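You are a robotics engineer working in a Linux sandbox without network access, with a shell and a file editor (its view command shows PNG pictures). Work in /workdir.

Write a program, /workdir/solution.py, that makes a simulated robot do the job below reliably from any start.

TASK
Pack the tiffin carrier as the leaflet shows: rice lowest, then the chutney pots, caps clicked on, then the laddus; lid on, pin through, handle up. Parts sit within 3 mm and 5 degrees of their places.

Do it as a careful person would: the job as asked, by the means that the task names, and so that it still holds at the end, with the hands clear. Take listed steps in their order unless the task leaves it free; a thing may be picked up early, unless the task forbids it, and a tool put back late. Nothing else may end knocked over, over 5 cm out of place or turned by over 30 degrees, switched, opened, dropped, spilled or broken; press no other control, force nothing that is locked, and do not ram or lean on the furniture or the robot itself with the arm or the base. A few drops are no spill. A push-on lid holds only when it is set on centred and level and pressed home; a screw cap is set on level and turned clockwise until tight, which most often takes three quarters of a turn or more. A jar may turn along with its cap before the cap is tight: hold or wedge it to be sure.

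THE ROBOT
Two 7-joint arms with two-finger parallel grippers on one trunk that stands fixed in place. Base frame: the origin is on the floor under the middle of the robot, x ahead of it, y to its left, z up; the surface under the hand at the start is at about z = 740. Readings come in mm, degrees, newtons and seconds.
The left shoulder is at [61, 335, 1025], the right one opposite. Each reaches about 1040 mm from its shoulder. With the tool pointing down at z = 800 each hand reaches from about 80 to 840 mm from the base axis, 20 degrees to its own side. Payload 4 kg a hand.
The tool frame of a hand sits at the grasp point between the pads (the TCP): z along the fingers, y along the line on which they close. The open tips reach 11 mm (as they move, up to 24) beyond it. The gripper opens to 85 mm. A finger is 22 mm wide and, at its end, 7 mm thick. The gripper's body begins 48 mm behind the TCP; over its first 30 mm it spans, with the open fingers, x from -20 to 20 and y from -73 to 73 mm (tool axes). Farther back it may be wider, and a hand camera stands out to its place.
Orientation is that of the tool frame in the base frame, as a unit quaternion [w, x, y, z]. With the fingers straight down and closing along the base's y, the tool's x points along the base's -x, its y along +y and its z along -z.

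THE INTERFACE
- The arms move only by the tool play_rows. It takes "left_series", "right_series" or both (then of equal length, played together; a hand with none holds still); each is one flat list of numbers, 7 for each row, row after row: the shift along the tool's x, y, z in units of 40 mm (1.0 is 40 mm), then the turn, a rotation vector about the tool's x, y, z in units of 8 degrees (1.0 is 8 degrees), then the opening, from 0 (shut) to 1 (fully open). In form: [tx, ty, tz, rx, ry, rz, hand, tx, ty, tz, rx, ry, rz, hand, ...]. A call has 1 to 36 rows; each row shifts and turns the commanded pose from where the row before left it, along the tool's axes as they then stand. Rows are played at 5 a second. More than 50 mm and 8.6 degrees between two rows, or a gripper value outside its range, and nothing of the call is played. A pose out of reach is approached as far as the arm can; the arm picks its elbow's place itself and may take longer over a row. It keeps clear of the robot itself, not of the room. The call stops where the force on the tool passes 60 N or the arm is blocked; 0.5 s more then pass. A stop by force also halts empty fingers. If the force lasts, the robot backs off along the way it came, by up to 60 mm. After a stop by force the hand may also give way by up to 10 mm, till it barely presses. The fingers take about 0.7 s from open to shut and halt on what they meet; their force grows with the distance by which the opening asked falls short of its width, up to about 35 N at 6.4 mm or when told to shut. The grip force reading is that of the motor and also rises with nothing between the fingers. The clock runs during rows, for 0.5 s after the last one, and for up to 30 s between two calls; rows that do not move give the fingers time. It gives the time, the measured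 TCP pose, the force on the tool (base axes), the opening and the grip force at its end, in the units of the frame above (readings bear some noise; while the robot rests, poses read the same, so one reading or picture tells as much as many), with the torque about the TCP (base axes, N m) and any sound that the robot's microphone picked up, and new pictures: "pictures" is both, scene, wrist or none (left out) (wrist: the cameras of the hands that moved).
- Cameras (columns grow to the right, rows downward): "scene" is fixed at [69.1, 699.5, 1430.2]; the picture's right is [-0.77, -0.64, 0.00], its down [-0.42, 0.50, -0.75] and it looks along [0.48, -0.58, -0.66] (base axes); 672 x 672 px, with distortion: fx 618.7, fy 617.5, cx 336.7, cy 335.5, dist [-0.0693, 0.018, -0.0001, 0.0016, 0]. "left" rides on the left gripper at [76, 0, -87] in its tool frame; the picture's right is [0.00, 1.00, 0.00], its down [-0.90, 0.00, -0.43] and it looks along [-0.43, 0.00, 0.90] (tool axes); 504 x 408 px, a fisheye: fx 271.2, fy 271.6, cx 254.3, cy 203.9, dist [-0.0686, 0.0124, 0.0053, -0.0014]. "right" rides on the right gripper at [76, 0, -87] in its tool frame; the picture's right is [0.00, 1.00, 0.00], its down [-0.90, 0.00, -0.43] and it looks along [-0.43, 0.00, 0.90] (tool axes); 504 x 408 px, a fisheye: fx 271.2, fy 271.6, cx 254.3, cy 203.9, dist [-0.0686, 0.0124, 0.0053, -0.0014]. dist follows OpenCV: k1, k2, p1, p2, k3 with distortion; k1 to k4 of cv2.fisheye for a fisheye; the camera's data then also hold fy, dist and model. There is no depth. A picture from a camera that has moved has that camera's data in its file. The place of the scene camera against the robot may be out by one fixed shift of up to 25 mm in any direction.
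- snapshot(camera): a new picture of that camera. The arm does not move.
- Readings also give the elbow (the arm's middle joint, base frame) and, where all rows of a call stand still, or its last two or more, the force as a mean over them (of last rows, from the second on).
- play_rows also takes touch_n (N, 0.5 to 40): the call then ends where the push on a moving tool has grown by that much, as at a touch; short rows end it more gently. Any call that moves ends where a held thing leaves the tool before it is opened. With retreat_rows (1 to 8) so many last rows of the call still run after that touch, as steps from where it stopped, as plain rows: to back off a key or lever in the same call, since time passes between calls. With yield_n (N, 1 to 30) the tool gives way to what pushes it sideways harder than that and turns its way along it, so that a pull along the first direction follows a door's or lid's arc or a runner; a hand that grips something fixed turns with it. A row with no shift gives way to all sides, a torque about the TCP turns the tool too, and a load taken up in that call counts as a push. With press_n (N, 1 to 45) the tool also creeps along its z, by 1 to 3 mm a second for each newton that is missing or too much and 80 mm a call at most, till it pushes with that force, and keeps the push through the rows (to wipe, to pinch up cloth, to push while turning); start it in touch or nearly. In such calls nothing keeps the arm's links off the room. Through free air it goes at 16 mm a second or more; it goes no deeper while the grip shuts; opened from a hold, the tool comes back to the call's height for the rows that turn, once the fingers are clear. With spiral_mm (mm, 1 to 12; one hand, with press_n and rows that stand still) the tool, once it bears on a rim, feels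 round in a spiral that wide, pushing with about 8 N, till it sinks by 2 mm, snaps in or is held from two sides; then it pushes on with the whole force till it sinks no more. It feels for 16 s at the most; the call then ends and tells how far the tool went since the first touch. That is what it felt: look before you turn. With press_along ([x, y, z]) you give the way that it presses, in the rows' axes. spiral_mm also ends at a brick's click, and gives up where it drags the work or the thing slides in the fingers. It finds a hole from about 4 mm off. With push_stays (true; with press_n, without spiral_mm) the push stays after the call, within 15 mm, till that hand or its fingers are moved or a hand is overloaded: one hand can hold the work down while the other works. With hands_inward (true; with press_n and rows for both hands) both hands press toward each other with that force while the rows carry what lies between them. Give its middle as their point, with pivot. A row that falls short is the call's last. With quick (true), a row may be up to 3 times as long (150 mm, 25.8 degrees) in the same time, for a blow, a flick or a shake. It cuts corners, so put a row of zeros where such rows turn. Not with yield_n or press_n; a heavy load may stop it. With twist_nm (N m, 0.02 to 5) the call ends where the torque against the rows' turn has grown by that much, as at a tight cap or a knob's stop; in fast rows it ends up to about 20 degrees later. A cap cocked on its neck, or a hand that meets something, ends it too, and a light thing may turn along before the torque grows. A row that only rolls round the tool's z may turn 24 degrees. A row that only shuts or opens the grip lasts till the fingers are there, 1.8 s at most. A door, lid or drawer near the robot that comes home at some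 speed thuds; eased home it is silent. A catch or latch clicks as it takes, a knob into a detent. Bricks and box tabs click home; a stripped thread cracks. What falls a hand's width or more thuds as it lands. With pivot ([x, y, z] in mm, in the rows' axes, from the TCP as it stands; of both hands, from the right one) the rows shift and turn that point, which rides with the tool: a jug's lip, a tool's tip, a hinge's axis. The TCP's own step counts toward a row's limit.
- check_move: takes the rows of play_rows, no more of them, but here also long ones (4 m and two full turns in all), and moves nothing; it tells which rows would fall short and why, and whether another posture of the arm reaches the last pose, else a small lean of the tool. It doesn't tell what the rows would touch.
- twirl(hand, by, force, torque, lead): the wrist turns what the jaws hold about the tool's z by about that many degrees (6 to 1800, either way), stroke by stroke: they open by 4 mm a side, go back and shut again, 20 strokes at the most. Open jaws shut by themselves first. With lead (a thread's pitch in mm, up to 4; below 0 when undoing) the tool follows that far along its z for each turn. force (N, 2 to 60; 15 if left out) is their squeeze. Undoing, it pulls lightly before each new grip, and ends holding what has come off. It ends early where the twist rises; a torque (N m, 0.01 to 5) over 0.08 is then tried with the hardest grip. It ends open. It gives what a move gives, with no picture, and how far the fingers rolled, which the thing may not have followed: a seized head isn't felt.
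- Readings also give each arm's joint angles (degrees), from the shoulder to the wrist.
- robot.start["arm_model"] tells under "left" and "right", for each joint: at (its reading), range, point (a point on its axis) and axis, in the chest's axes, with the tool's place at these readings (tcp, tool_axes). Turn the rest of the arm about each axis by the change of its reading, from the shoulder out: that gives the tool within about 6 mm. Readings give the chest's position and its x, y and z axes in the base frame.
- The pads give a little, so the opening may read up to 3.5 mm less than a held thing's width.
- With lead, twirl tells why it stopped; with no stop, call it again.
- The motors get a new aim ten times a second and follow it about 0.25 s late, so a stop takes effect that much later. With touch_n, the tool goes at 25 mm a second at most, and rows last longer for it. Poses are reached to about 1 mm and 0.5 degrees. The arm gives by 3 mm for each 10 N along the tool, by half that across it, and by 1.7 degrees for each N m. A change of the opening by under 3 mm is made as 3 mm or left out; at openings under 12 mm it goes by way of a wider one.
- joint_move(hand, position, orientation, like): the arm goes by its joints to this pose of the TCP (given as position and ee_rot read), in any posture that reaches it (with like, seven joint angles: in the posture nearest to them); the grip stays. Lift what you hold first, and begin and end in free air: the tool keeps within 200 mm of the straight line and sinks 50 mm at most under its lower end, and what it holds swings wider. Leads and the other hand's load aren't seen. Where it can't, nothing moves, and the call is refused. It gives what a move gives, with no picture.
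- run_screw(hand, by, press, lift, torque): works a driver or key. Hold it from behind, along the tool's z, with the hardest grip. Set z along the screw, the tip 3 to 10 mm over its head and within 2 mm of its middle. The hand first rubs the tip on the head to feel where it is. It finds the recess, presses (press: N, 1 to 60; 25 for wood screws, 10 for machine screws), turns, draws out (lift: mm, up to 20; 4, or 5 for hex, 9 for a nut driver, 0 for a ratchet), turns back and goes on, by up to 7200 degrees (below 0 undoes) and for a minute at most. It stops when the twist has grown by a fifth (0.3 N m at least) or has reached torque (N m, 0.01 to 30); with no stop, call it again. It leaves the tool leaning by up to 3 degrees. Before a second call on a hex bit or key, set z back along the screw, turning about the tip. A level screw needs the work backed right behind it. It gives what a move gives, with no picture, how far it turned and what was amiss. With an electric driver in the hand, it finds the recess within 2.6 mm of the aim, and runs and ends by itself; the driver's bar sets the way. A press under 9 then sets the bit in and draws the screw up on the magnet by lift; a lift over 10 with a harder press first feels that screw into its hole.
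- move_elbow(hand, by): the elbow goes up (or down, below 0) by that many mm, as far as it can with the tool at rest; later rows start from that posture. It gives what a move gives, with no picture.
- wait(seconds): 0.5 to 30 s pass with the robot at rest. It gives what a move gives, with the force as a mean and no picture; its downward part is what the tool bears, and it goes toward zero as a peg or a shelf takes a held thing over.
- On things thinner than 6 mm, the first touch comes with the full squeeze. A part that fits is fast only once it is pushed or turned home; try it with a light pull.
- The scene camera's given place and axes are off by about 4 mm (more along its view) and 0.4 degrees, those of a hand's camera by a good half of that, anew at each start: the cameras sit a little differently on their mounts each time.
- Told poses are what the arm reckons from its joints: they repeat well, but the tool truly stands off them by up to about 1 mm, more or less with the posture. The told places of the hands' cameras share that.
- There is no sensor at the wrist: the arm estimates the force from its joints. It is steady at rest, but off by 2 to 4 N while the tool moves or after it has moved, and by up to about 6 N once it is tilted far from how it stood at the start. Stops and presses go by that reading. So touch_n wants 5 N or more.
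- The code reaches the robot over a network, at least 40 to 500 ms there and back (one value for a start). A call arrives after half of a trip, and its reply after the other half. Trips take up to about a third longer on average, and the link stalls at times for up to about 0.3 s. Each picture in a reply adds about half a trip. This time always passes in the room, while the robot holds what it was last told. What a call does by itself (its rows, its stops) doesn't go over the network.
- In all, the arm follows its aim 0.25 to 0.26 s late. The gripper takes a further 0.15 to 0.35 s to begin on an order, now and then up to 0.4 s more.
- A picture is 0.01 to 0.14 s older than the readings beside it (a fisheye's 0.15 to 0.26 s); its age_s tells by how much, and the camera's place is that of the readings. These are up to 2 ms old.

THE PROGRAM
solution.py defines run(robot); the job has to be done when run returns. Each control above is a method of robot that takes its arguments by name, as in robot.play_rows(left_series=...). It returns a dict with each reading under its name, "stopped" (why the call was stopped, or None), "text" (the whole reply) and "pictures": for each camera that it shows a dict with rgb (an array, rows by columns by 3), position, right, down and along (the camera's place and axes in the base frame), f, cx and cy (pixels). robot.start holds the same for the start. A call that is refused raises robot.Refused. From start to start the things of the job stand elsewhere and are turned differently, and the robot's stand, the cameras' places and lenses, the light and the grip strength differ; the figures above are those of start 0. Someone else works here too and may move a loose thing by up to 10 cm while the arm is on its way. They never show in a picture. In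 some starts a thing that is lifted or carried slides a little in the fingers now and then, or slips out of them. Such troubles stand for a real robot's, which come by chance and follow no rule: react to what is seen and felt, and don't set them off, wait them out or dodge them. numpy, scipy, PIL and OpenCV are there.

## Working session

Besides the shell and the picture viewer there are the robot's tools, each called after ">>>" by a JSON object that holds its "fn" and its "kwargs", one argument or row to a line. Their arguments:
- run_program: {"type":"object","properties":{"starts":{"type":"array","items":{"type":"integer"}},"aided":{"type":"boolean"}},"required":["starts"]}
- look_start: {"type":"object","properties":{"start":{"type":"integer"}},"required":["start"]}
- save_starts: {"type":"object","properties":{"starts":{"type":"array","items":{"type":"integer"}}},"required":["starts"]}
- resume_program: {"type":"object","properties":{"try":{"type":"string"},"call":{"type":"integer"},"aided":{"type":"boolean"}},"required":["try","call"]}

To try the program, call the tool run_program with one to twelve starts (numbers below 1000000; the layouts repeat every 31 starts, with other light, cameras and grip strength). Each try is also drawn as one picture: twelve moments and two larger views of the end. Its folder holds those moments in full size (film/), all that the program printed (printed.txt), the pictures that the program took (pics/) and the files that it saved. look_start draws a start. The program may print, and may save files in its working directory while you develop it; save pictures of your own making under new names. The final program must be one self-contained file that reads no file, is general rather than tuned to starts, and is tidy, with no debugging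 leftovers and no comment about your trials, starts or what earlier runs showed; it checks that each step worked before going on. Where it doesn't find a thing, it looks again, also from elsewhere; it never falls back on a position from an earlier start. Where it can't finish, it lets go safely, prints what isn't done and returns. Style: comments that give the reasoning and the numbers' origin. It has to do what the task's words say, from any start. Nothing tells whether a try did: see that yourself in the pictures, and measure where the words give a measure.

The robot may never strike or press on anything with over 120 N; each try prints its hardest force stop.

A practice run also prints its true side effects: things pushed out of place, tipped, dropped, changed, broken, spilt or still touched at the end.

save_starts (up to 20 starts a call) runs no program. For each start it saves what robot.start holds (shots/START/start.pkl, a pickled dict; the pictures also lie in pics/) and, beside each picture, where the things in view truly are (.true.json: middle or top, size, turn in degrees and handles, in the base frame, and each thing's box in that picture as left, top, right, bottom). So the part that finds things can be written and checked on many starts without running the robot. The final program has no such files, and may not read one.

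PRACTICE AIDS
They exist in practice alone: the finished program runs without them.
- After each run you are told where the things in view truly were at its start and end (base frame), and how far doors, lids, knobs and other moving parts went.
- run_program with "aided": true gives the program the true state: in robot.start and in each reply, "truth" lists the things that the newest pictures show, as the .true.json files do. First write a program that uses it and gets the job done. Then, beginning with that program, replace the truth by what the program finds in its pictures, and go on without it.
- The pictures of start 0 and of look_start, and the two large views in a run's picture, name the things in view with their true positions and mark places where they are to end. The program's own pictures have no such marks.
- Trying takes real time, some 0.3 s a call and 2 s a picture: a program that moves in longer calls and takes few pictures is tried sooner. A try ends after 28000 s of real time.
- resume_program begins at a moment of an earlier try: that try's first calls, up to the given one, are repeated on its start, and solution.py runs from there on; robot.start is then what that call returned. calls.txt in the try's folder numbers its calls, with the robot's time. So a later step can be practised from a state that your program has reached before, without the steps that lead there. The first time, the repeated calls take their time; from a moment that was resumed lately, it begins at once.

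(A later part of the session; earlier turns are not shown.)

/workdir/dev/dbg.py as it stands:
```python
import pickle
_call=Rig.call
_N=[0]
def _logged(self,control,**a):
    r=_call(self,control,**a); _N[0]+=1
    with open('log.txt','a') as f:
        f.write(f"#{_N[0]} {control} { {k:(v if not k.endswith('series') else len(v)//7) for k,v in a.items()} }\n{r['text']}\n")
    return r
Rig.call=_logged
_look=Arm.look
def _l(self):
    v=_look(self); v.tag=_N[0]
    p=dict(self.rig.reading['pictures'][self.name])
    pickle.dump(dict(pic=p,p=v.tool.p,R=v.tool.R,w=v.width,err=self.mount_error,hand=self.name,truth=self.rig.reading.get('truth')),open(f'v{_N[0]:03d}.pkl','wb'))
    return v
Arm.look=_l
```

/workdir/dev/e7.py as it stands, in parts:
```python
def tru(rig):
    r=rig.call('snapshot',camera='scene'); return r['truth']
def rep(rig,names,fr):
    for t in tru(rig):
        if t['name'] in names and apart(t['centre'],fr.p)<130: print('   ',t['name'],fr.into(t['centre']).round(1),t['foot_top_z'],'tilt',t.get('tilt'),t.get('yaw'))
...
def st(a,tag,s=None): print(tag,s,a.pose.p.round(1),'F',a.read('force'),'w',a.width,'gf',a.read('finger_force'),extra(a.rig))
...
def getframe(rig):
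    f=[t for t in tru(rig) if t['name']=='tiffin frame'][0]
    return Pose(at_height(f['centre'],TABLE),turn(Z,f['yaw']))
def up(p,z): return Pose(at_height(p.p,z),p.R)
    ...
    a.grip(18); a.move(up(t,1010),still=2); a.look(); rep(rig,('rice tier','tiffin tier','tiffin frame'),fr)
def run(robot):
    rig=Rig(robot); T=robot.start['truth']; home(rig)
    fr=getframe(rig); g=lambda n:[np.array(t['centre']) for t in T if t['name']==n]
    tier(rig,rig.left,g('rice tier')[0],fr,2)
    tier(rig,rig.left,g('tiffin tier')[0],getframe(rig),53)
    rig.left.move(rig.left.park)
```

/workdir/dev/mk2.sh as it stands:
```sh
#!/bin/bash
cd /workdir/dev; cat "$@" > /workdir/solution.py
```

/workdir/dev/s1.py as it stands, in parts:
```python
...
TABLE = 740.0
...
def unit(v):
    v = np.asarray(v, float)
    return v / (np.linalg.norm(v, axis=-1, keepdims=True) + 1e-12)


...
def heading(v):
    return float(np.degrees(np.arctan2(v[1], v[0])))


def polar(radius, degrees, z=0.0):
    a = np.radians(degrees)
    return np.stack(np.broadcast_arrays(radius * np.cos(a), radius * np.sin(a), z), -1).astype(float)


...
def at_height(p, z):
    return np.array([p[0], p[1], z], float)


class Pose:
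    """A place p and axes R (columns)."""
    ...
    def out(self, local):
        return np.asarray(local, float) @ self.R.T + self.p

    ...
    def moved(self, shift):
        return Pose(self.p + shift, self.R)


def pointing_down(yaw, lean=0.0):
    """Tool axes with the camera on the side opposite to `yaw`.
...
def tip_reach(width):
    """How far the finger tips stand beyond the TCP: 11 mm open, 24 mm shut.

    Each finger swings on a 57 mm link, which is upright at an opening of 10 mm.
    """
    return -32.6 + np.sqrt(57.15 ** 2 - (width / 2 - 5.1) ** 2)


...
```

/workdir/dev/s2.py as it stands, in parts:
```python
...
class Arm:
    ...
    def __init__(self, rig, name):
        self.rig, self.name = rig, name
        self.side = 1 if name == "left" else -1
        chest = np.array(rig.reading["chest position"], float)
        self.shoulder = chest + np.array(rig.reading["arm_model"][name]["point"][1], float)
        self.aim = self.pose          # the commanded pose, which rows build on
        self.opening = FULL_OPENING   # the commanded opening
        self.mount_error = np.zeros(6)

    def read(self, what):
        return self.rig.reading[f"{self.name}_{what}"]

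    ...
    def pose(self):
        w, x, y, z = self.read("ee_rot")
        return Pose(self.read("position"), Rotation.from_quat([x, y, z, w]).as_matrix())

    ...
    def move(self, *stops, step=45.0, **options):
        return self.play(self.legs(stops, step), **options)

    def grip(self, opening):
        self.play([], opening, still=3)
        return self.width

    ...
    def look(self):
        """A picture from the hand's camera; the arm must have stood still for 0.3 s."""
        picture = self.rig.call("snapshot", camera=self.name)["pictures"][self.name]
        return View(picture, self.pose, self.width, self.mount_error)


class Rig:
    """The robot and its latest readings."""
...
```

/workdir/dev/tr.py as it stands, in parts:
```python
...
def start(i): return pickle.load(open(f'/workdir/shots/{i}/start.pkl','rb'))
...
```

View /workdir/v/a.png

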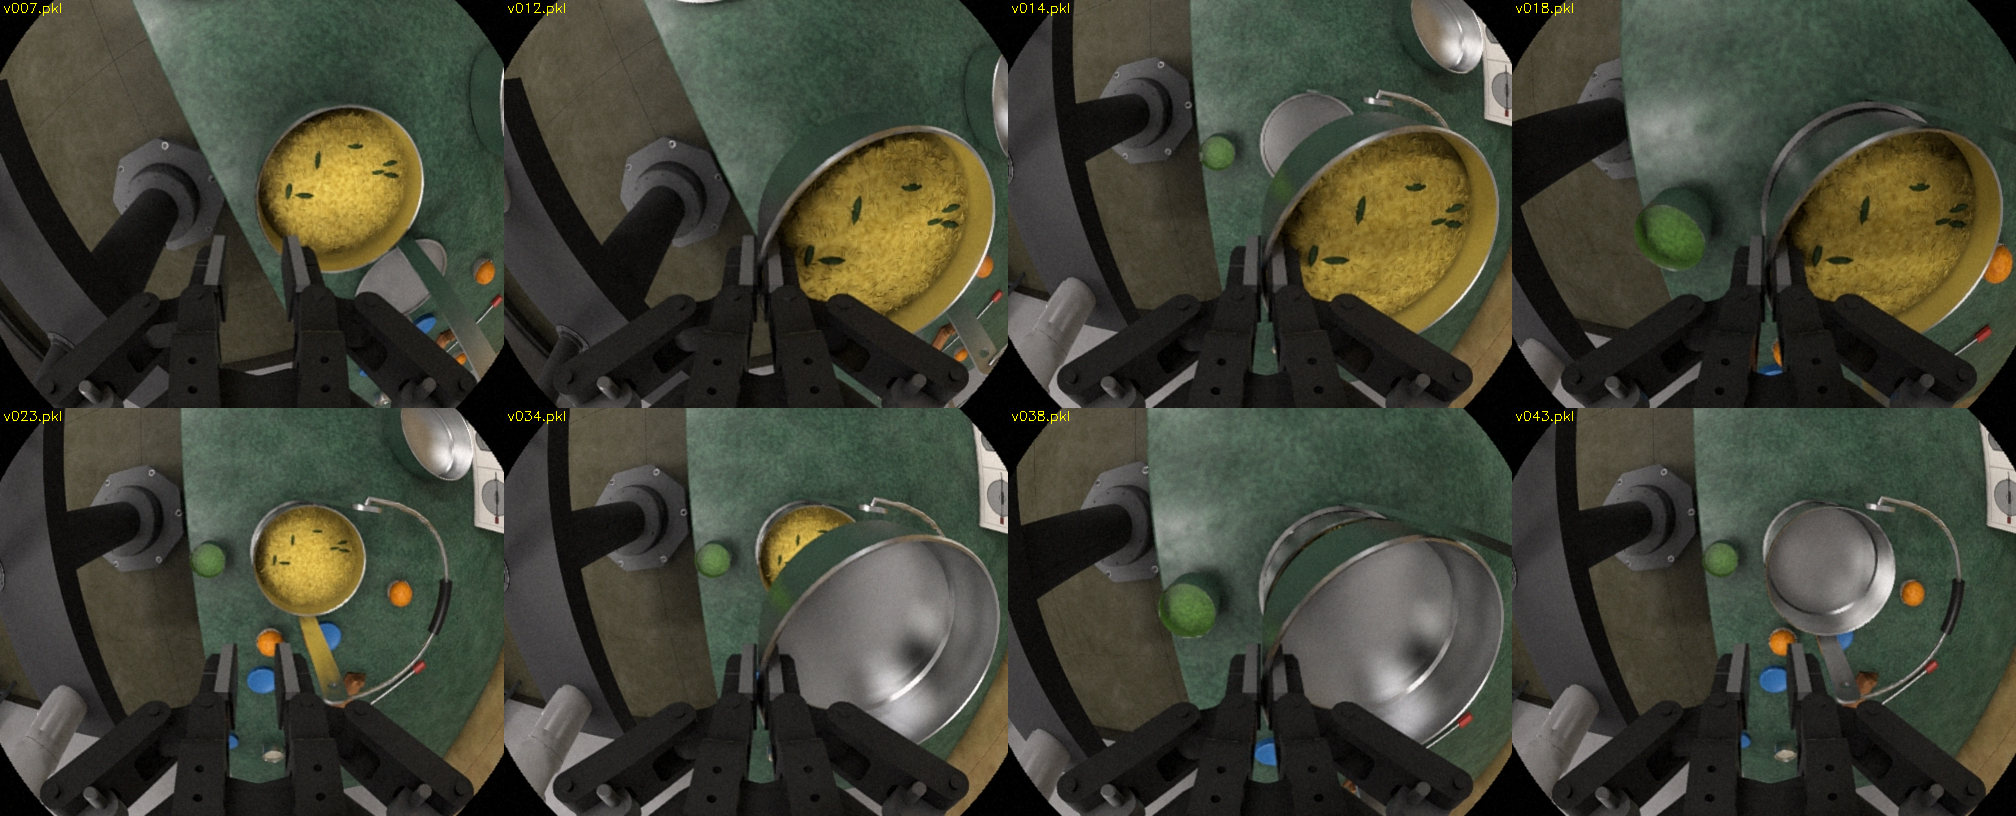

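```bash
cd /workdir; python3 - <<'E'
s=open('dev/s2.py').read()
s=s.replace('''        self.shoulder = chest + np.array(rig.reading["arm_model"][name]["point"][1], float)
''','''        first, second = rig.reading["arm_model"][name]["point"][:2]
        self.shoulder = chest + at_height(first, second[2])
''')
open('dev/s2.py','w').write(s)
s=open('dev/dbg.py').read()
s+='''
_init=Rig.__init__
def _i(self,robot):
    if 'arm_model' not in robot.start: robot.start['arm_model']={h:{'point':[[60,330*k,-128],[60,330*k,0]]} for h,k in(('left',1),('right',-1))}
    _init(self,robot)
Rig.__init__=_i
'''
open('dev/dbg.py','w').write(s)
s=open('dev/e7.py').read()
open('dev/e7lib.py','w').write(s[:s.index('def run(')])
E
cat > dev/e8.py <<'E'
def held(p,R,w,dz): 
    """tool pose with tip centre at p+dz"""
    return Pose(np.array(p,float)+Z*dz-R[:,2]*tip_reach(w),R)
def small(rig,a,c,fr,ang,r,w,wopen,ztip,floor,lean,pickyaw,grip=0,kind='pot'):
    R=pointing_down(pickyaw,lean); g=held(at_height(c,TABLE),R,w,ztip)
    a.move(up(a.aim,1000),up(g,1000),g.moved(Z*70),opening=wopen,still=2); a.look()
    s=a.move(g,touch_n=8); st(a,'down',s); a.look(); a.grip(grip); st(a,'grip')
    a.move(g.moved(Z*60),step=20,still=3); st(a,'lift'); a.look()
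    fy=heading(fr.R[:,0]); t=held(fr.out(polar(r,ang,floor)),pointing_down(fy+ang+180,lean),w,ztip)
    dirn=unit(Z-fr.R@polar(0.2 if ang!=90 else 0.1,ang))
    hi=t.moved(dirn*(1010-t.p[2])/dirn[2])
    a.move(up(g,1010),hi,step=35,still=2); a.look()
    a.move(t.moved(dirn*45),step=15,still=2); a.look(); st(a,'hover')
    return t,dirn,hi
def run(robot):
    rig=Rig(robot); a=rig.right; T=tru(rig)
    fr=getframe(rig); names=('chutney pot','blue pot cap','tiffin frame')
    for c,ang in (([447,-38],90),([567,-329],210),([524,-451],330)):
        t,dirn,hi=small(rig,a,c,fr,ang,36.5,46,64,15,54.2,-15,200 if ang==90 else 110,grip=42)
        a.move(t.moved(dirn*8),step=10); s=a.move(t.moved(dirn*8-Z*12),step=1.5,touch_n=5); st(a,'set',s); print('tip z',(a.pose.out([0,0,tip_reach(46)]))[2]-TABLE-15)
        a.grip(51); a.move(a.aim.moved(Z*20),hi,step=20,still=2); a.look()
    rep(rig,names,fr)
E
dev/mk2.sh s1.py s2.py s3.py dbg.py e7lib.py e8.py
```

```text
(no output)
```

>>> {"fn": "resume_program", "kwargs": {
  "try": "010_start1",
  "call": 45,
  "aided": true
}}

```text
start 1: the program ran to its end; ended at 174 s after 51 calls; force stops 0; side effects: none; picture: runs/011_start1/film.png
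truly, at the start (base frame, mm): tiffin frame middle [573.0, -39.0, 843.0], turned -93.0 degrees; rice tier middle [515.0, 140.0, 767.0], turned 180.0 degrees; tiffin tier middle [769.0, 151.0, 767.0], turned -77.0 degrees; tiffin tier middle [704.0, 408.0, 767.0], turned -95.0 degrees; chutney pot middle [447.0, -38.0, 755.0], turned -170.0 degrees; chutney pot middle [567.0, -329.0, 755.0], turned 81.0 degrees; chutney pot middle [524.0, -451.0, 755.0], turned 95.0 degrees; laddu middle [725.0, -98.0, 759.0], turned 90.0 degrees; laddu middle [670.0, -533.0, 759.0], turned -157.0 degrees; laddu middle [523.0, -168.0, 759.0], turned -15.0 degrees; laddu middle [740.0, -433.0, 759.0], turned -172.0 degrees; tiffin lid middle [502.0, 398.0, 755.0], turned -149.0 degrees; locking pin middle [747.0, -317.0, 746.0], turned 42.0 degrees; blue pot cap middle [608.0, -172.0, 745.0], turned -42.0 degrees; blue pot cap middle [510.0, -249.0, 745.0], turned -107.0 degrees; blue pot cap middle [427.0, -416.0, 745.0], turned 75.0 degrees
truly, at the end (base frame, mm): tiffin frame middle [573.0, -39.0, 843.0], turned -93.0 degrees; rice tier middle [573.0, -40.0, 770.0], turned -160.0 degrees; tiffin tier middle [573.0, -39.0, 820.0], turned -65.0 degrees; tiffin tier middle [704.0, 408.0, 767.0], turned -95.0 degrees; chutney pot middle [610.0, -41.0, 814.0], turned 167.0 degrees; chutney pot middle [556.0, -7.0, 814.0], turned -92.0 degrees; chutney pot middle [554.0, -69.0, 814.0], turned 43.0 degrees; laddu middle [725.0, -98.0, 759.0], turned 90.0 degrees; laddu middle [670.0, -533.0, 759.0], turned -157.0 degrees; laddu middle [523.0, -168.0, 759.0], turned -15.0 degrees; laddu middle [740.0, -433.0, 759.0], turned -172.0 degrees; tiffin lid middle [502.0, 398.0, 755.0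], turned -149.0 degrees; locking pin middle [747.0, -317.0, 746.0], turned 42.0 degrees; blue pot cap middle [608.0, -172.0, 745.0], turned -42.0 degrees; blue pot cap middle [510.0, -249.0, 745.0], turned -107.0 degrees; blue pot cap middle [427.0, -416.0, 745.0], turned 75.0 degrees
truly, parts that move: tiffin handle turns from -100 (shut) to 0 (open) degrees: -100 at the start, -100 to -100 on the way, -100 at the end
down None [441.6 -40.  776.5] F [-0.5, 2.0, 0.5] w 64.4 gf 0.1 []
grip None [441.4 -40.2 776.3] F [-0.7, 2.1, 0.6] w 45.2 gf 18.7 []
lift None [441.1 -40.2 836.9] F [-0.7, 0.4, -1.7] w 45.2 gf 18.6 []
hover None [598.6 -40.4 875.2] F [-1.3, -0.2, -1.3] w 45.2 gf 19.3 ['taken']
set stopped in row 6 (right hand): the force on the tool changed by as much as was asked; the commanded pose now lies on the row's line, as far along as the tool got [603.  -40.8 835.3] F [-1.4, 1.4, 0.6] w 44.9 gf 18.9 ["stopped in row 6 (right hand): the force on the tool changed by as much as was asked; the commanded pose now lies on the row's line, as far along as the tool got"]
tip z 59.39267763581029
down None [ 564.3 -324.   774.7] F [-0.1, 1.1, 1.1] w 64.4 gf 0.0 []
grip None [ 565.7 -323.2  774.9] F [-0.4, 1.8, 1.1] w 45.6 gf 19.0 []
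lift None [ 565.1 -323.5  835.5] F [0.4, 1.1, -1.5] w 45.6 gf 18.8 []
hover None [563.1 -19.1 874. ] F [-0.4, 0.4, -1.2] w 45.6 gf 18.6 ['taken']
set stopped in row 7 (right hand): the force on the tool changed by as much as was asked; the commanded pose now lies on the row's line, as far along as the tool got [560.  -12.3 834.3] F [-0.8, 0.0, -0.5] w 45.6 gf 18.8 ["stopped in row 7 (right hand): the force on the tool changed by as much as was asked; the commanded pose now lies on the row's line, as far along as the tool got"]
tip z 58.37750211521734
down None [ 520.5 -445.6  774. ] F [-0.8, 1.0, 0.3] w 63.6 gf 0.0 []
grip None [ 520.5 -445.7  774.7] F [-0.7, 1.2, 0.1] w 44.9 gf 19.1 []
lift None [ 520.6 -446.1  834.4] F [0.2, 1.0, -1.9] w 44.9 gf 19.0 []
hover None [560.1 -57.7 873.7] F [0.9, 0.4, -1.3] w 44.9 gf 17.9 ['taken']
set stopped in row 9 (right hand): the force on the tool changed by as much as was asked; the commanded pose now lies on the row's line, as far along as the tool got [557.  -63.5 830.9] F [-0.3, 0.6, -0.8] w 44.9 gf 18.2 ["stopped in row 9 (right hand): the force on the tool changed by as much as was asked; the commanded pose now lies on the row's line, as far along as the tool got"]
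tip z 54.94064840629812
    tiffin frame [  0.   0. 103.] [740.0, 947.0] tilt 0 -93.0
    chutney pot [ 0.1 37.1 74. ] [799.0, 829.0] tilt 0 167.0
    chutney pot [-31.1 -18.7  74. ] [799.0, 829.0] tilt 0 -92.0
    chutney pot [ 31.  -17.4  74. ] [799.0, 829.0] tilt 0 43.0
```

```bash
cd /workdir; ls dev runs; cat dev/s1.py
```

```text
dev:
base.py
col.py
dbg.py
e1.py
e2.py
e3.py
e4.py
e5.py
e6.py
e7.py
e7lib.py
e8.py
gr.py
ld.py
m1.py
mk.sh
mk2.sh
plan1.py
rect.py
s1.py
s2.py
s3.py
show.py
t1.py
tr.py

runs:
003_start5
004_start0
005_start0
006_start0
007_start0
008_start0
009_start0
009_start25
009_start4
010_start1
011_start1
"""Packs the tiffin carrier in the leaflet's order.

Lengths are in mm, angles in degrees. "Frame axes" have their origin on the
table under the middle of the carrier's frame, x through the two uprights and
y towards the side on which the handle lies folded.
"""
from functools import cached_property
from itertools import combinations, product

import cv2
import numpy as np
from scipy.optimize import least_squares
from scipy.spatial.transform import Rotation

TABLE = 740.0
X, Y, Z = np.eye(3)


class Trouble(Exception):
    """A step could not be done."""


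# ---------------------------------------------------------------- geometry

def unit(v):
    v = np.asarray(v, float)
    return v / (np.linalg.norm(v, axis=-1, keepdims=True) + 1e-12)


def turn(axis, degrees):
    return Rotation.from_rotvec(np.radians(degrees) * np.asarray(axis, float)).as_matrix()


def turn_vector(matrix):
    return np.degrees(Rotation.from_matrix(matrix).as_rotvec())


def heading(v):
    return float(np.degrees(np.arctan2(v[1], v[0])))


def polar(radius, degrees, z=0.0):
    a = np.radians(degrees)
    return np.stack(np.broadcast_arrays(radius * np.cos(a), radius * np.sin(a), z), -1).astype(float)


def wrap(degrees):
    return (degrees + 180.0) % 360.0 - 180.0


def flat(v):
    return np.asarray(v, float) * (1, 1, 0)


def apart(a, b):
    """Distance as seen from above."""
    return float(np.hypot(a[0] - b[0], a[1] - b[1]))


def at_height(p, z):
    return np.array([p[0], p[1], z], float)


class Pose:
    """A place p and axes R (columns)."""

    def __init__(self, p, R):
        self.p, self.R = np.array(p, float), np.array(R, float)

    def out(self, local):
        return np.asarray(local, float) @ self.R.T + self.p

    def into(self, points):
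        return (np.asarray(points, float) - self.p) @ self.R

    def __matmul__(self, other):
        return Pose(self.out(other.p), self.R @ other.R)

    def inverse(self):
        return Pose(-self.p @ self.R, self.R.T)

    def moved(self, shift):
        return Pose(self.p + shift, self.R)


def pointing_down(yaw, lean=0.0):
    """Tool axes with the camera on the side opposite to `yaw`.

    A positive lean tips the fingers about their closing line towards `yaw`,
    so the pads stay upright and the wrist goes over to the camera's side.
    """
    return turn(Z, yaw) @ turn(Y, -lean) @ np.diag([-1.0, 1.0, -1.0])


def yaw_and_tilt(R):
    """Splits tool axes into a yaw and the level rotation vector that tips them."""
    axis = np.cross(-Z, R[:, 2])
    tilt = unit(axis) * np.degrees(np.arctan2(np.linalg.norm(axis), -R[2, 2]))
    return heading(-(turn(tilt, -1) @ R)[:, 0]), tilt


# ------------------------------------------------------------ hand's shape

def tip_reach(width):
    """How far the finger tips stand beyond the TCP: 11 mm open, 24 mm shut.

    Each finger swings on a 57 mm link, which is upright at an opening of 10 mm.
    """
    return -32.6 + np.sqrt(57.15 ** 2 - (width / 2 - 5.1) ** 2)


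def hand_parts(width):
    """The hand in tool axes, measured in pictures from the other hand.

    Returns boxes (middle, half sizes) and links (two ends in y and z, half
    width in x; all 6.5 mm in radius). Only the half with y > 0 is listed.
    """
    w, tip = width / 2, tip_reach(width)
    boxes = [((0, w + 3.5, tip - 18.75), (11, 3.5, 18.75)),  # pad
             ((0, w + 9.5, tip - 21), (8, 2.5, 17)),         # its backing
             ((0, 0, -62), (19, 32, 14)),                    # palm
             ((0, 0, -86), (19, 42, 14)),
             ((-44, 0, -103), (12, 17, 19)),                 # block opposite the camera
             ((83, 0, -99), (18, 16, 17)),                   # camera
             ((53, 0, -116), (17, 10, 11)),                  # its bracket
             ((56, 0, -153), (20, 46, 13))]                  # housing above it
    joint, knuckle = (w + 7.6, tip - 43.7), (w + 26, tip - 51)
    crank = (np.interp(width, (0, 17, 47, 85), (52.5, 56, 61, 64.5)),
             np.interp(width, (0, 17, 47, 85), (-61, -65, -74, -86)))
    links = [((12.7, -80), joint, 19.5), (joint, knuckle, 13.5),
             (knuckle, crank, 13.5), (crank, (30, -87), 6)]
    return boxes, links


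def hand_distance(points, width):
    """Distance of points (tool axes) from the hand; below 0 inside it."""
    q = np.array(points, float)
    q[:, 1] = np.abs(q[:, 1])
    boxes, links = hand_parts(width)
    # The wrist is a cylinder of 38 mm radius from 100 mm behind the TCP on.
    spans = [np.stack([np.hypot(q[:, 0], q[:, 1]) - 38.5, np.abs(q[:, 2] + 230) - 130], 1)]
    spans += [np.abs(q - middle) - half for middle, half in boxes]
    for a, b, half in links:
        along, rel = np.subtract(b, a), q[:, 1:] - a
        t = np.clip(rel @ along / (along @ along), 0, 1)
        spans.append(np.stack([np.linalg.norm(rel - t[:, None] * along, axis=1) - 6.5,
                               np.abs(q[:, 0]) - half], 1))
    return np.min([np.linalg.norm(np.maximum(s, 0), axis=1) + np.minimum(s.max(1), 0)
                   for s in spans], axis=0)


def hand_hulls(width):
    """Corner points (tool axes) of each convex piece of the hand."""
    boxes, links = hand_parts(width)
    signs = np.array([(a, b, c) for a in (-1, 1) for b in (-1, 1) for c in (-1, 1)])
    hulls = [middle + signs * half for middle, half in boxes]
    for a, b, half in links:
        ring = polar(6.5, np.arange(0, 360, 45))[:, :2]
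        ends = np.vstack([a + ring, b + ring])
        hulls.append(np.vstack([np.c_[np.full(len(ends), x), ends] for x in (-half, half)]))
    return hulls + [h * (1, -1, 1) for h in hulls if h[:, 1].min() > -5]
```

```bash
cd /workdir; cat dev/s2.py; cat dev/s3.py
```

```text
# -------------------------------------------------------------------- arms

UPPER_ARM, FOREARM, WRIST_TO_TCP = 420.8, 314.3, 309.2  # from the arm model's joint points
ROW_MM, ROW_DEGREES, FULL_OPENING = 40.0, 8.0, 85.0     # units of play_rows


class Arm:
    """One arm, moved along straight legs with its elbow up."""

    def __init__(self, rig, name):
        self.rig, self.name = rig, name
        self.side = 1 if name == "left" else -1
        chest = np.array(rig.reading["chest position"], float)
        first, second = rig.reading["arm_model"][name]["point"][:2]
        self.shoulder = chest + at_height(first, second[2])
        self.aim = self.pose          # the commanded pose, which rows build on
        self.opening = FULL_OPENING   # the commanded opening
        self.mount_error = np.zeros(6)

    def read(self, what):
        return self.rig.reading[f"{self.name}_{what}"]

    @property
    def pose(self):
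        w, x, y, z = self.read("ee_rot")
        return Pose(self.read("position"), Rotation.from_quat([x, y, z, w]).as_matrix())

    @property
    def width(self):
        return float(self.read("grip_width"))

    def posture(self, pose):
        """Elbow-up posture: wrist's distance, its bearing, and the bends of joints 2, 4, 6, 7."""
        to_wrist = pose.p - WRIST_TO_TCP * pose.R[:, 2] - self.shoulder
        far = np.linalg.norm(to_wrist)
        d = np.clip(far, 150, UPPER_ARM + FOREARM - 1)
        lift = np.degrees(np.arccos((UPPER_ARM ** 2 + d * d - FOREARM ** 2) / (2 * UPPER_ARM * d)))
        pitch = np.degrees(np.arccos(to_wrist[2] / far)) - lift
        bearing = heading(to_wrist)
        upper = turn(Z, bearing) @ turn(Y, pitch) @ Z
        fore = unit(to_wrist * d / far - UPPER_ARM * upper)
        local = fore @ pose.R
        return dict(far=far, bearing=bearing, pitch=pitch,
                    elbow=np.degrees(np.arccos(np.clip(upper @ fore, -1, 1))),
                    wrist=np.degrees(np.arccos(np.clip(local[2], -1, 1))),
                    roll=-heading(local))

    def ease(self, pose):
        """Margin of a pose to the arm's limits, roughly in degrees; usable from 0 up."""
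        q = self.posture(pose)
        return min((722 - q["far"]) / 2, (q["far"] - 300) / 2, 110 - q["wrist"], q["wrist"] - 18,
                   158 - abs(q["roll"]), 100 - abs(q["bearing"]))

    def wound(self, pose, roll=None):
        """The pose's yaw, counted so that joint 7 needn't cross its stop.

        The stop lies where the camera points back along the forearm.
        """
        q = self.posture(pose)
        near = q["bearing"] + 180 + (-q["roll"] if roll is None else roll)
        return near + wrap(yaw_and_tilt(pose.R)[0] - near)

    def leg(self, a, b, step, yaws=None):
        """Poses from a (left out) to b, with a gentle start and end."""
        (yaw_a, tilt_a), (yaw_b, tilt_b) = yaw_and_tilt(a.R), yaw_and_tilt(b.R)
        yaw_a, yaw_b = yaws or (yaw_a, yaw_a + wrap(yaw_b - yaw_a))
        angle = np.hypot(yaw_b - yaw_a, np.linalg.norm(tilt_b - tilt_a))
        count = int(np.ceil(max(np.linalg.norm(b.p - a.p) / step, angle / 7.5, 1e-6)))
        shares = np.cumsum([0.5] + [1.0] * (count - 1) + [0.5]) / count
        return [Pose(a.p + s * (b.p - a.p), turn(tilt_a + s * (tilt_b - tilt_a), 1)
                     @ pointing_down(yaw_a + s * (yaw_b - yaw_a))) for s in shares]

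    def legs(self, stops, step):
        """Poses from the commanded pose through the stops."""
        here = self.aim
        yaw = self.wound(here, -self.side * self.read("joint angles")[6])
        poses = []
        for stop in stops:
            short = yaw + wrap(yaw_and_tilt(stop.R)[0] - yaw)
            new = short if abs(short - yaw) < 20 else self.wound(stop)
            poses += self.leg(here, stop, step, (yaw, new))
            here, yaw = stop, new
        return poses

    def play(self, poses, opening=None, still=0, **options):
        """Plays the poses, one a row. Returns why that was stopped, or None."""
        if opening is not None:
            self.opening = float(np.clip(opening, 0, FULL_OPENING))
        poses = list(poses)
        poses += [poses[-1] if poses else self.aim] * still
        while poses:
            part, poses, series = poses[:36], poses[36:], []
            for pose in part:
                step = self.aim.inverse() @ pose
                series += [*step.p / ROW_MM, *turn_vector(step.R) / ROW_DEGREES,
                           self.opening / FULL_OPENING]
                self.aim = pose
            reply = self.rig.call("play_rows", **{f"{self.name}_series": [float(v) for v in series]},
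                                  **options)
            if reply["stopped"] or "commanded pose is now" in reply["text"]:
                self.aim = self.pose
                return reply["stopped"] or "fell short"
        return None

    def move(self, *stops, step=45.0, **options):
        return self.play(self.legs(stops, step), **options)

    def grip(self, opening):
        self.play([], opening, still=3)
        return self.width

    def straighten(self, pose):
        """Goes to a pose in free air by the joints, into the plain elbow-up posture."""
        q = self.posture(pose)
        like = [-self.side * q["bearing"], q["pitch"], 0, q["elbow"], 0, q["wrist"], self.side * q["roll"]]
        x, y, z, w = Rotation.from_matrix(pose.R).as_quat()
        self.rig.call("joint_move", hand=self.name, position=[float(v) for v in pose.p],
                      orientation=[float(v) for v in (w, x, y, z)], like=[float(v) for v in like])
        self.aim = self.pose

    def look(self):
        """A picture from the hand's camera; the arm must have stood still for 0.3 s."""
        picture = self.rig.call("snapshot", camera=self.name)["pictures"][self.name]
        return View(picture, self.pose, self.width, self.mount_error)


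class Rig:
    """The robot and its latest readings."""

    def __init__(self, robot):
        self.robot, self.reading = robot, dict(robot.start)
        self.left, self.right = Arm(self, "left"), Arm(self, "right")
        self.arms = (self.right, self.left)

    def call(self, control, **arguments):
        reply = getattr(self.robot, control)(**arguments)
        self.reading.update(reply)
        return reply


# ----------------------------------------------------------------- cameras

class View:
    """A picture with its camera. `tool` and `width` are given for a hand's camera."""

    def __init__(self, picture, tool=None, width=None, mount_error=None):
        self.rgb, self.tool, self.width = np.asarray(picture["rgb"]), tool, width
        u, _, vt = np.linalg.svd(np.array([picture[k] for k in ("right", "down", "along")], float).T)
        self.told = self.camera = Pose(picture["position"], u @ vt)
        self.focal = np.array([picture["f"], picture.get("fy", picture["f"])], float)
        self.centre = np.array([picture["cx"], picture["cy"]], float)
        self.k = np.append(np.array(picture.get("dist", []), float), np.zeros(5))
        self.fisheye = picture.get("model") == "fisheye"
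        if mount_error is not None:
            self.correct(mount_error)

    def correct(self, error):
        """Puts the camera off its told pose by a shift and a turn in its own axes."""
        self.camera = self.told @ Pose(error[:3], turn(error[3:], 1))

    def _lens(self, t2):
        k = self.k
        if self.fisheye:
            return 1 + t2 * (k[0] + t2 * (k[1] + t2 * (k[2] + t2 * k[3])))
        return 1 + t2 * (k[0] + t2 * (k[1] + t2 * k[4]))  # p1 and p2 stay under a pixel

    def project(self, points):
        q = self.camera.into(points)
        r = np.hypot(q[..., 0], q[..., 1]) + 1e-9
        t = np.minimum(np.arctan2(r, q[..., 2]), 1.5 if self.fisheye else 0.9)
        t = t if self.fisheye else np.tan(t)
        return q[..., :2] * (t * self._lens(t * t) / r)[..., None] * self.focal + self.centre

    def rays(self, pixels):
        d = (np.asarray(pixels, float) - self.centre) / self.focal
        t = bent = np.linalg.norm(d, axis=-1) + 1e-12
        for _ in range(8):
            t = bent / self._lens(t * t)
        t = t if self.fisheye else np.arctan(t)
        return np.concatenate([d * (np.sin(t) / bent)[..., None], np.cos(t)[..., None]], -1) @ self.camera.R.T

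    def hit(self, pixels, z):
        """Where the pixels' rays meet the level z."""
        d = self.rays(pixels)
        return self.camera.p + d * ((z - self.camera.p[2]) / np.minimum(d[..., 2], -1e-3))[..., None]

    @cached_property
    def shown(self):
        """1 where the picture shows the room, 0 on the hand and outside the lens's circle."""
        rows, columns = self.rgb.shape[:2]
        mask = np.ones((rows, columns), np.uint8)
        if self.tool is not None:
            v, u = np.mgrid[:rows, :columns]
            mask[np.hypot(u - columns / 2, v - rows / 2) > 0.545 * columns] = 0
            mask[int(0.86 * rows):] = 0  # the palm
            for hull in hand_hulls(self.width):
                if hull[:, 2].max() > -47:
                    outline = cv2.convexHull(np.int32(np.round(self.project(self.tool.out(hull)))))
                    cv2.fillConvexPoly(mask, outline, 0)
        return cv2.erode(mask, np.ones((3, 3), np.uint8)).astype(np.float32)

    @cached_property
    def tones(self):
        """Per pixel log(R/G), log(B/G) and log(G), less those of the table's green.

        Taking the table as the zero removes the light's and the camera's cast.
        """
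        logs = np.log(cv2.GaussianBlur(self.rgb.astype(np.float32), (0, 0), 0.6) + 6)
        tones = np.dstack([logs[..., 0] - logs[..., 1], logs[..., 2] - logs[..., 1], logs[..., 1]])
        sample = tones[(self.shown > 0) & (tones[..., 2] > 3.3)][::5]
        zero = np.array([-0.33, -0.19, 4.3])  # the table under white light
        for radius in (0.2, 0.12, 0.08, 0.08):
            near = sample[np.hypot(*(sample[:, :2] - zero[:2]).T) < radius]
            if len(near) > 200:
                zero = np.median(near, 0)
        return (tones - zero).astype(np.float32)

    def sample(self, image, points):
        """The image's values at the points' pixels; 0 outside."""
        pixels = np.float32(self.project(points))
        shape = pixels.shape[:-1]
        pixels = pixels.reshape(-1, shape[-1], 2)
        return cv2.remap(image, pixels, None, cv2.INTER_LINEAR).reshape(shape + image.shape[2:])


def level_grid(middle, half, step, z):
    """Points of a level square, indexed [x, y]."""
    a = np.arange(-half, half + step / 2, step)
    return np.stack(np.broadcast_arrays(middle[0] + a[:, None], middle[1] + a[None, :], z), -1)


def calibrate(views):
    """Finds how a hand's camera sits off its told pose, or returns None.

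    The table's mottling must lie at the same place from every side, so
    patches of it are matched between the views.
    """
    step, half, reach = 1.25, 16, 9
    grid = level_grid(np.mean([v.tool.p for v in views], 0), 300, step, TABLE)
    maps = []
    for v in views:
        tones = v.sample(v.tones, grid)
        plain = (np.hypot(tones[..., 0], tones[..., 1]) < 0.17) & (v.sample(v.shown, grid) > 0.99)
        grain = cv2.GaussianBlur(tones[..., 2], (0, 0), 0.9) - cv2.GaussianBlur(tones[..., 2], (0, 0), 4)
        maps.append((grain, cv2.blur(np.float32(plain), (2 * half + 9,) * 2) > 0.99))
    pairs = []
    for a, b in combinations(range(len(views)), 2):
        matches = []
        spots = range(half + reach, len(grid) - half - reach - 1, half)
        for i, j in product(spots, spots):
            if not (maps[a][1][i, j] and maps[b][1][i, j]):
                continue
            wide = half + reach
            fit = cv2.matchTemplate(maps[b][0][i - wide:i + wide + 1, j - wide:j + wide + 1],
                                    maps[a][0][i - half:i + half + 1, j - half:j + half + 1],
                                    cv2.TM_CCOEFF_NORMED)
            k, m = np.unravel_index(fit.argmax(), fit.shape)
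            if fit[k, m] > 0.45 and 0 < k < 2 * reach and 0 < m < 2 * reach:
                shift = (k - reach + vertex(*fit[k - 1:k + 2, m]), m - reach + vertex(*fit[k, m - 1:m + 2]), 0)
                matches.append((views[a].project(grid[i, j]), views[b].project(grid[i, j] + step * np.array(shift))))
        if len(matches) >= 8:
            pairs.append((views[a], views[b], np.array(matches)))
    if len(pairs) < 2:
        return None

    def misfit(error):
        for v in views:
            v.correct(error)
        gaps = [(a.hit(m[:, 0], TABLE) - b.hit(m[:, 1], TABLE))[:, :2].ravel() for a, b, m in pairs]
        # The mounts are out by some 2 mm and 0.25 degrees; that settles what the table leaves open.
        return np.concatenate(gaps + [error[:3] / 2, error[3:] / 0.25])

    fit = least_squares(misfit, np.zeros(6), loss="soft_l1", f_scale=0.5)
    misfit(fit.x)
    calibrate.info = ([len(m) for _, _, m in pairs], np.median(np.abs(fit.fun)))
    return fit.x


def vertex(before, at, after):
    """Where the parabola through three samples peaks, from the middle one."""
    return np.clip(0.5 * (before - after) / np.minimum(before - 2 * at + after, -1e-9), -1, 1)
```

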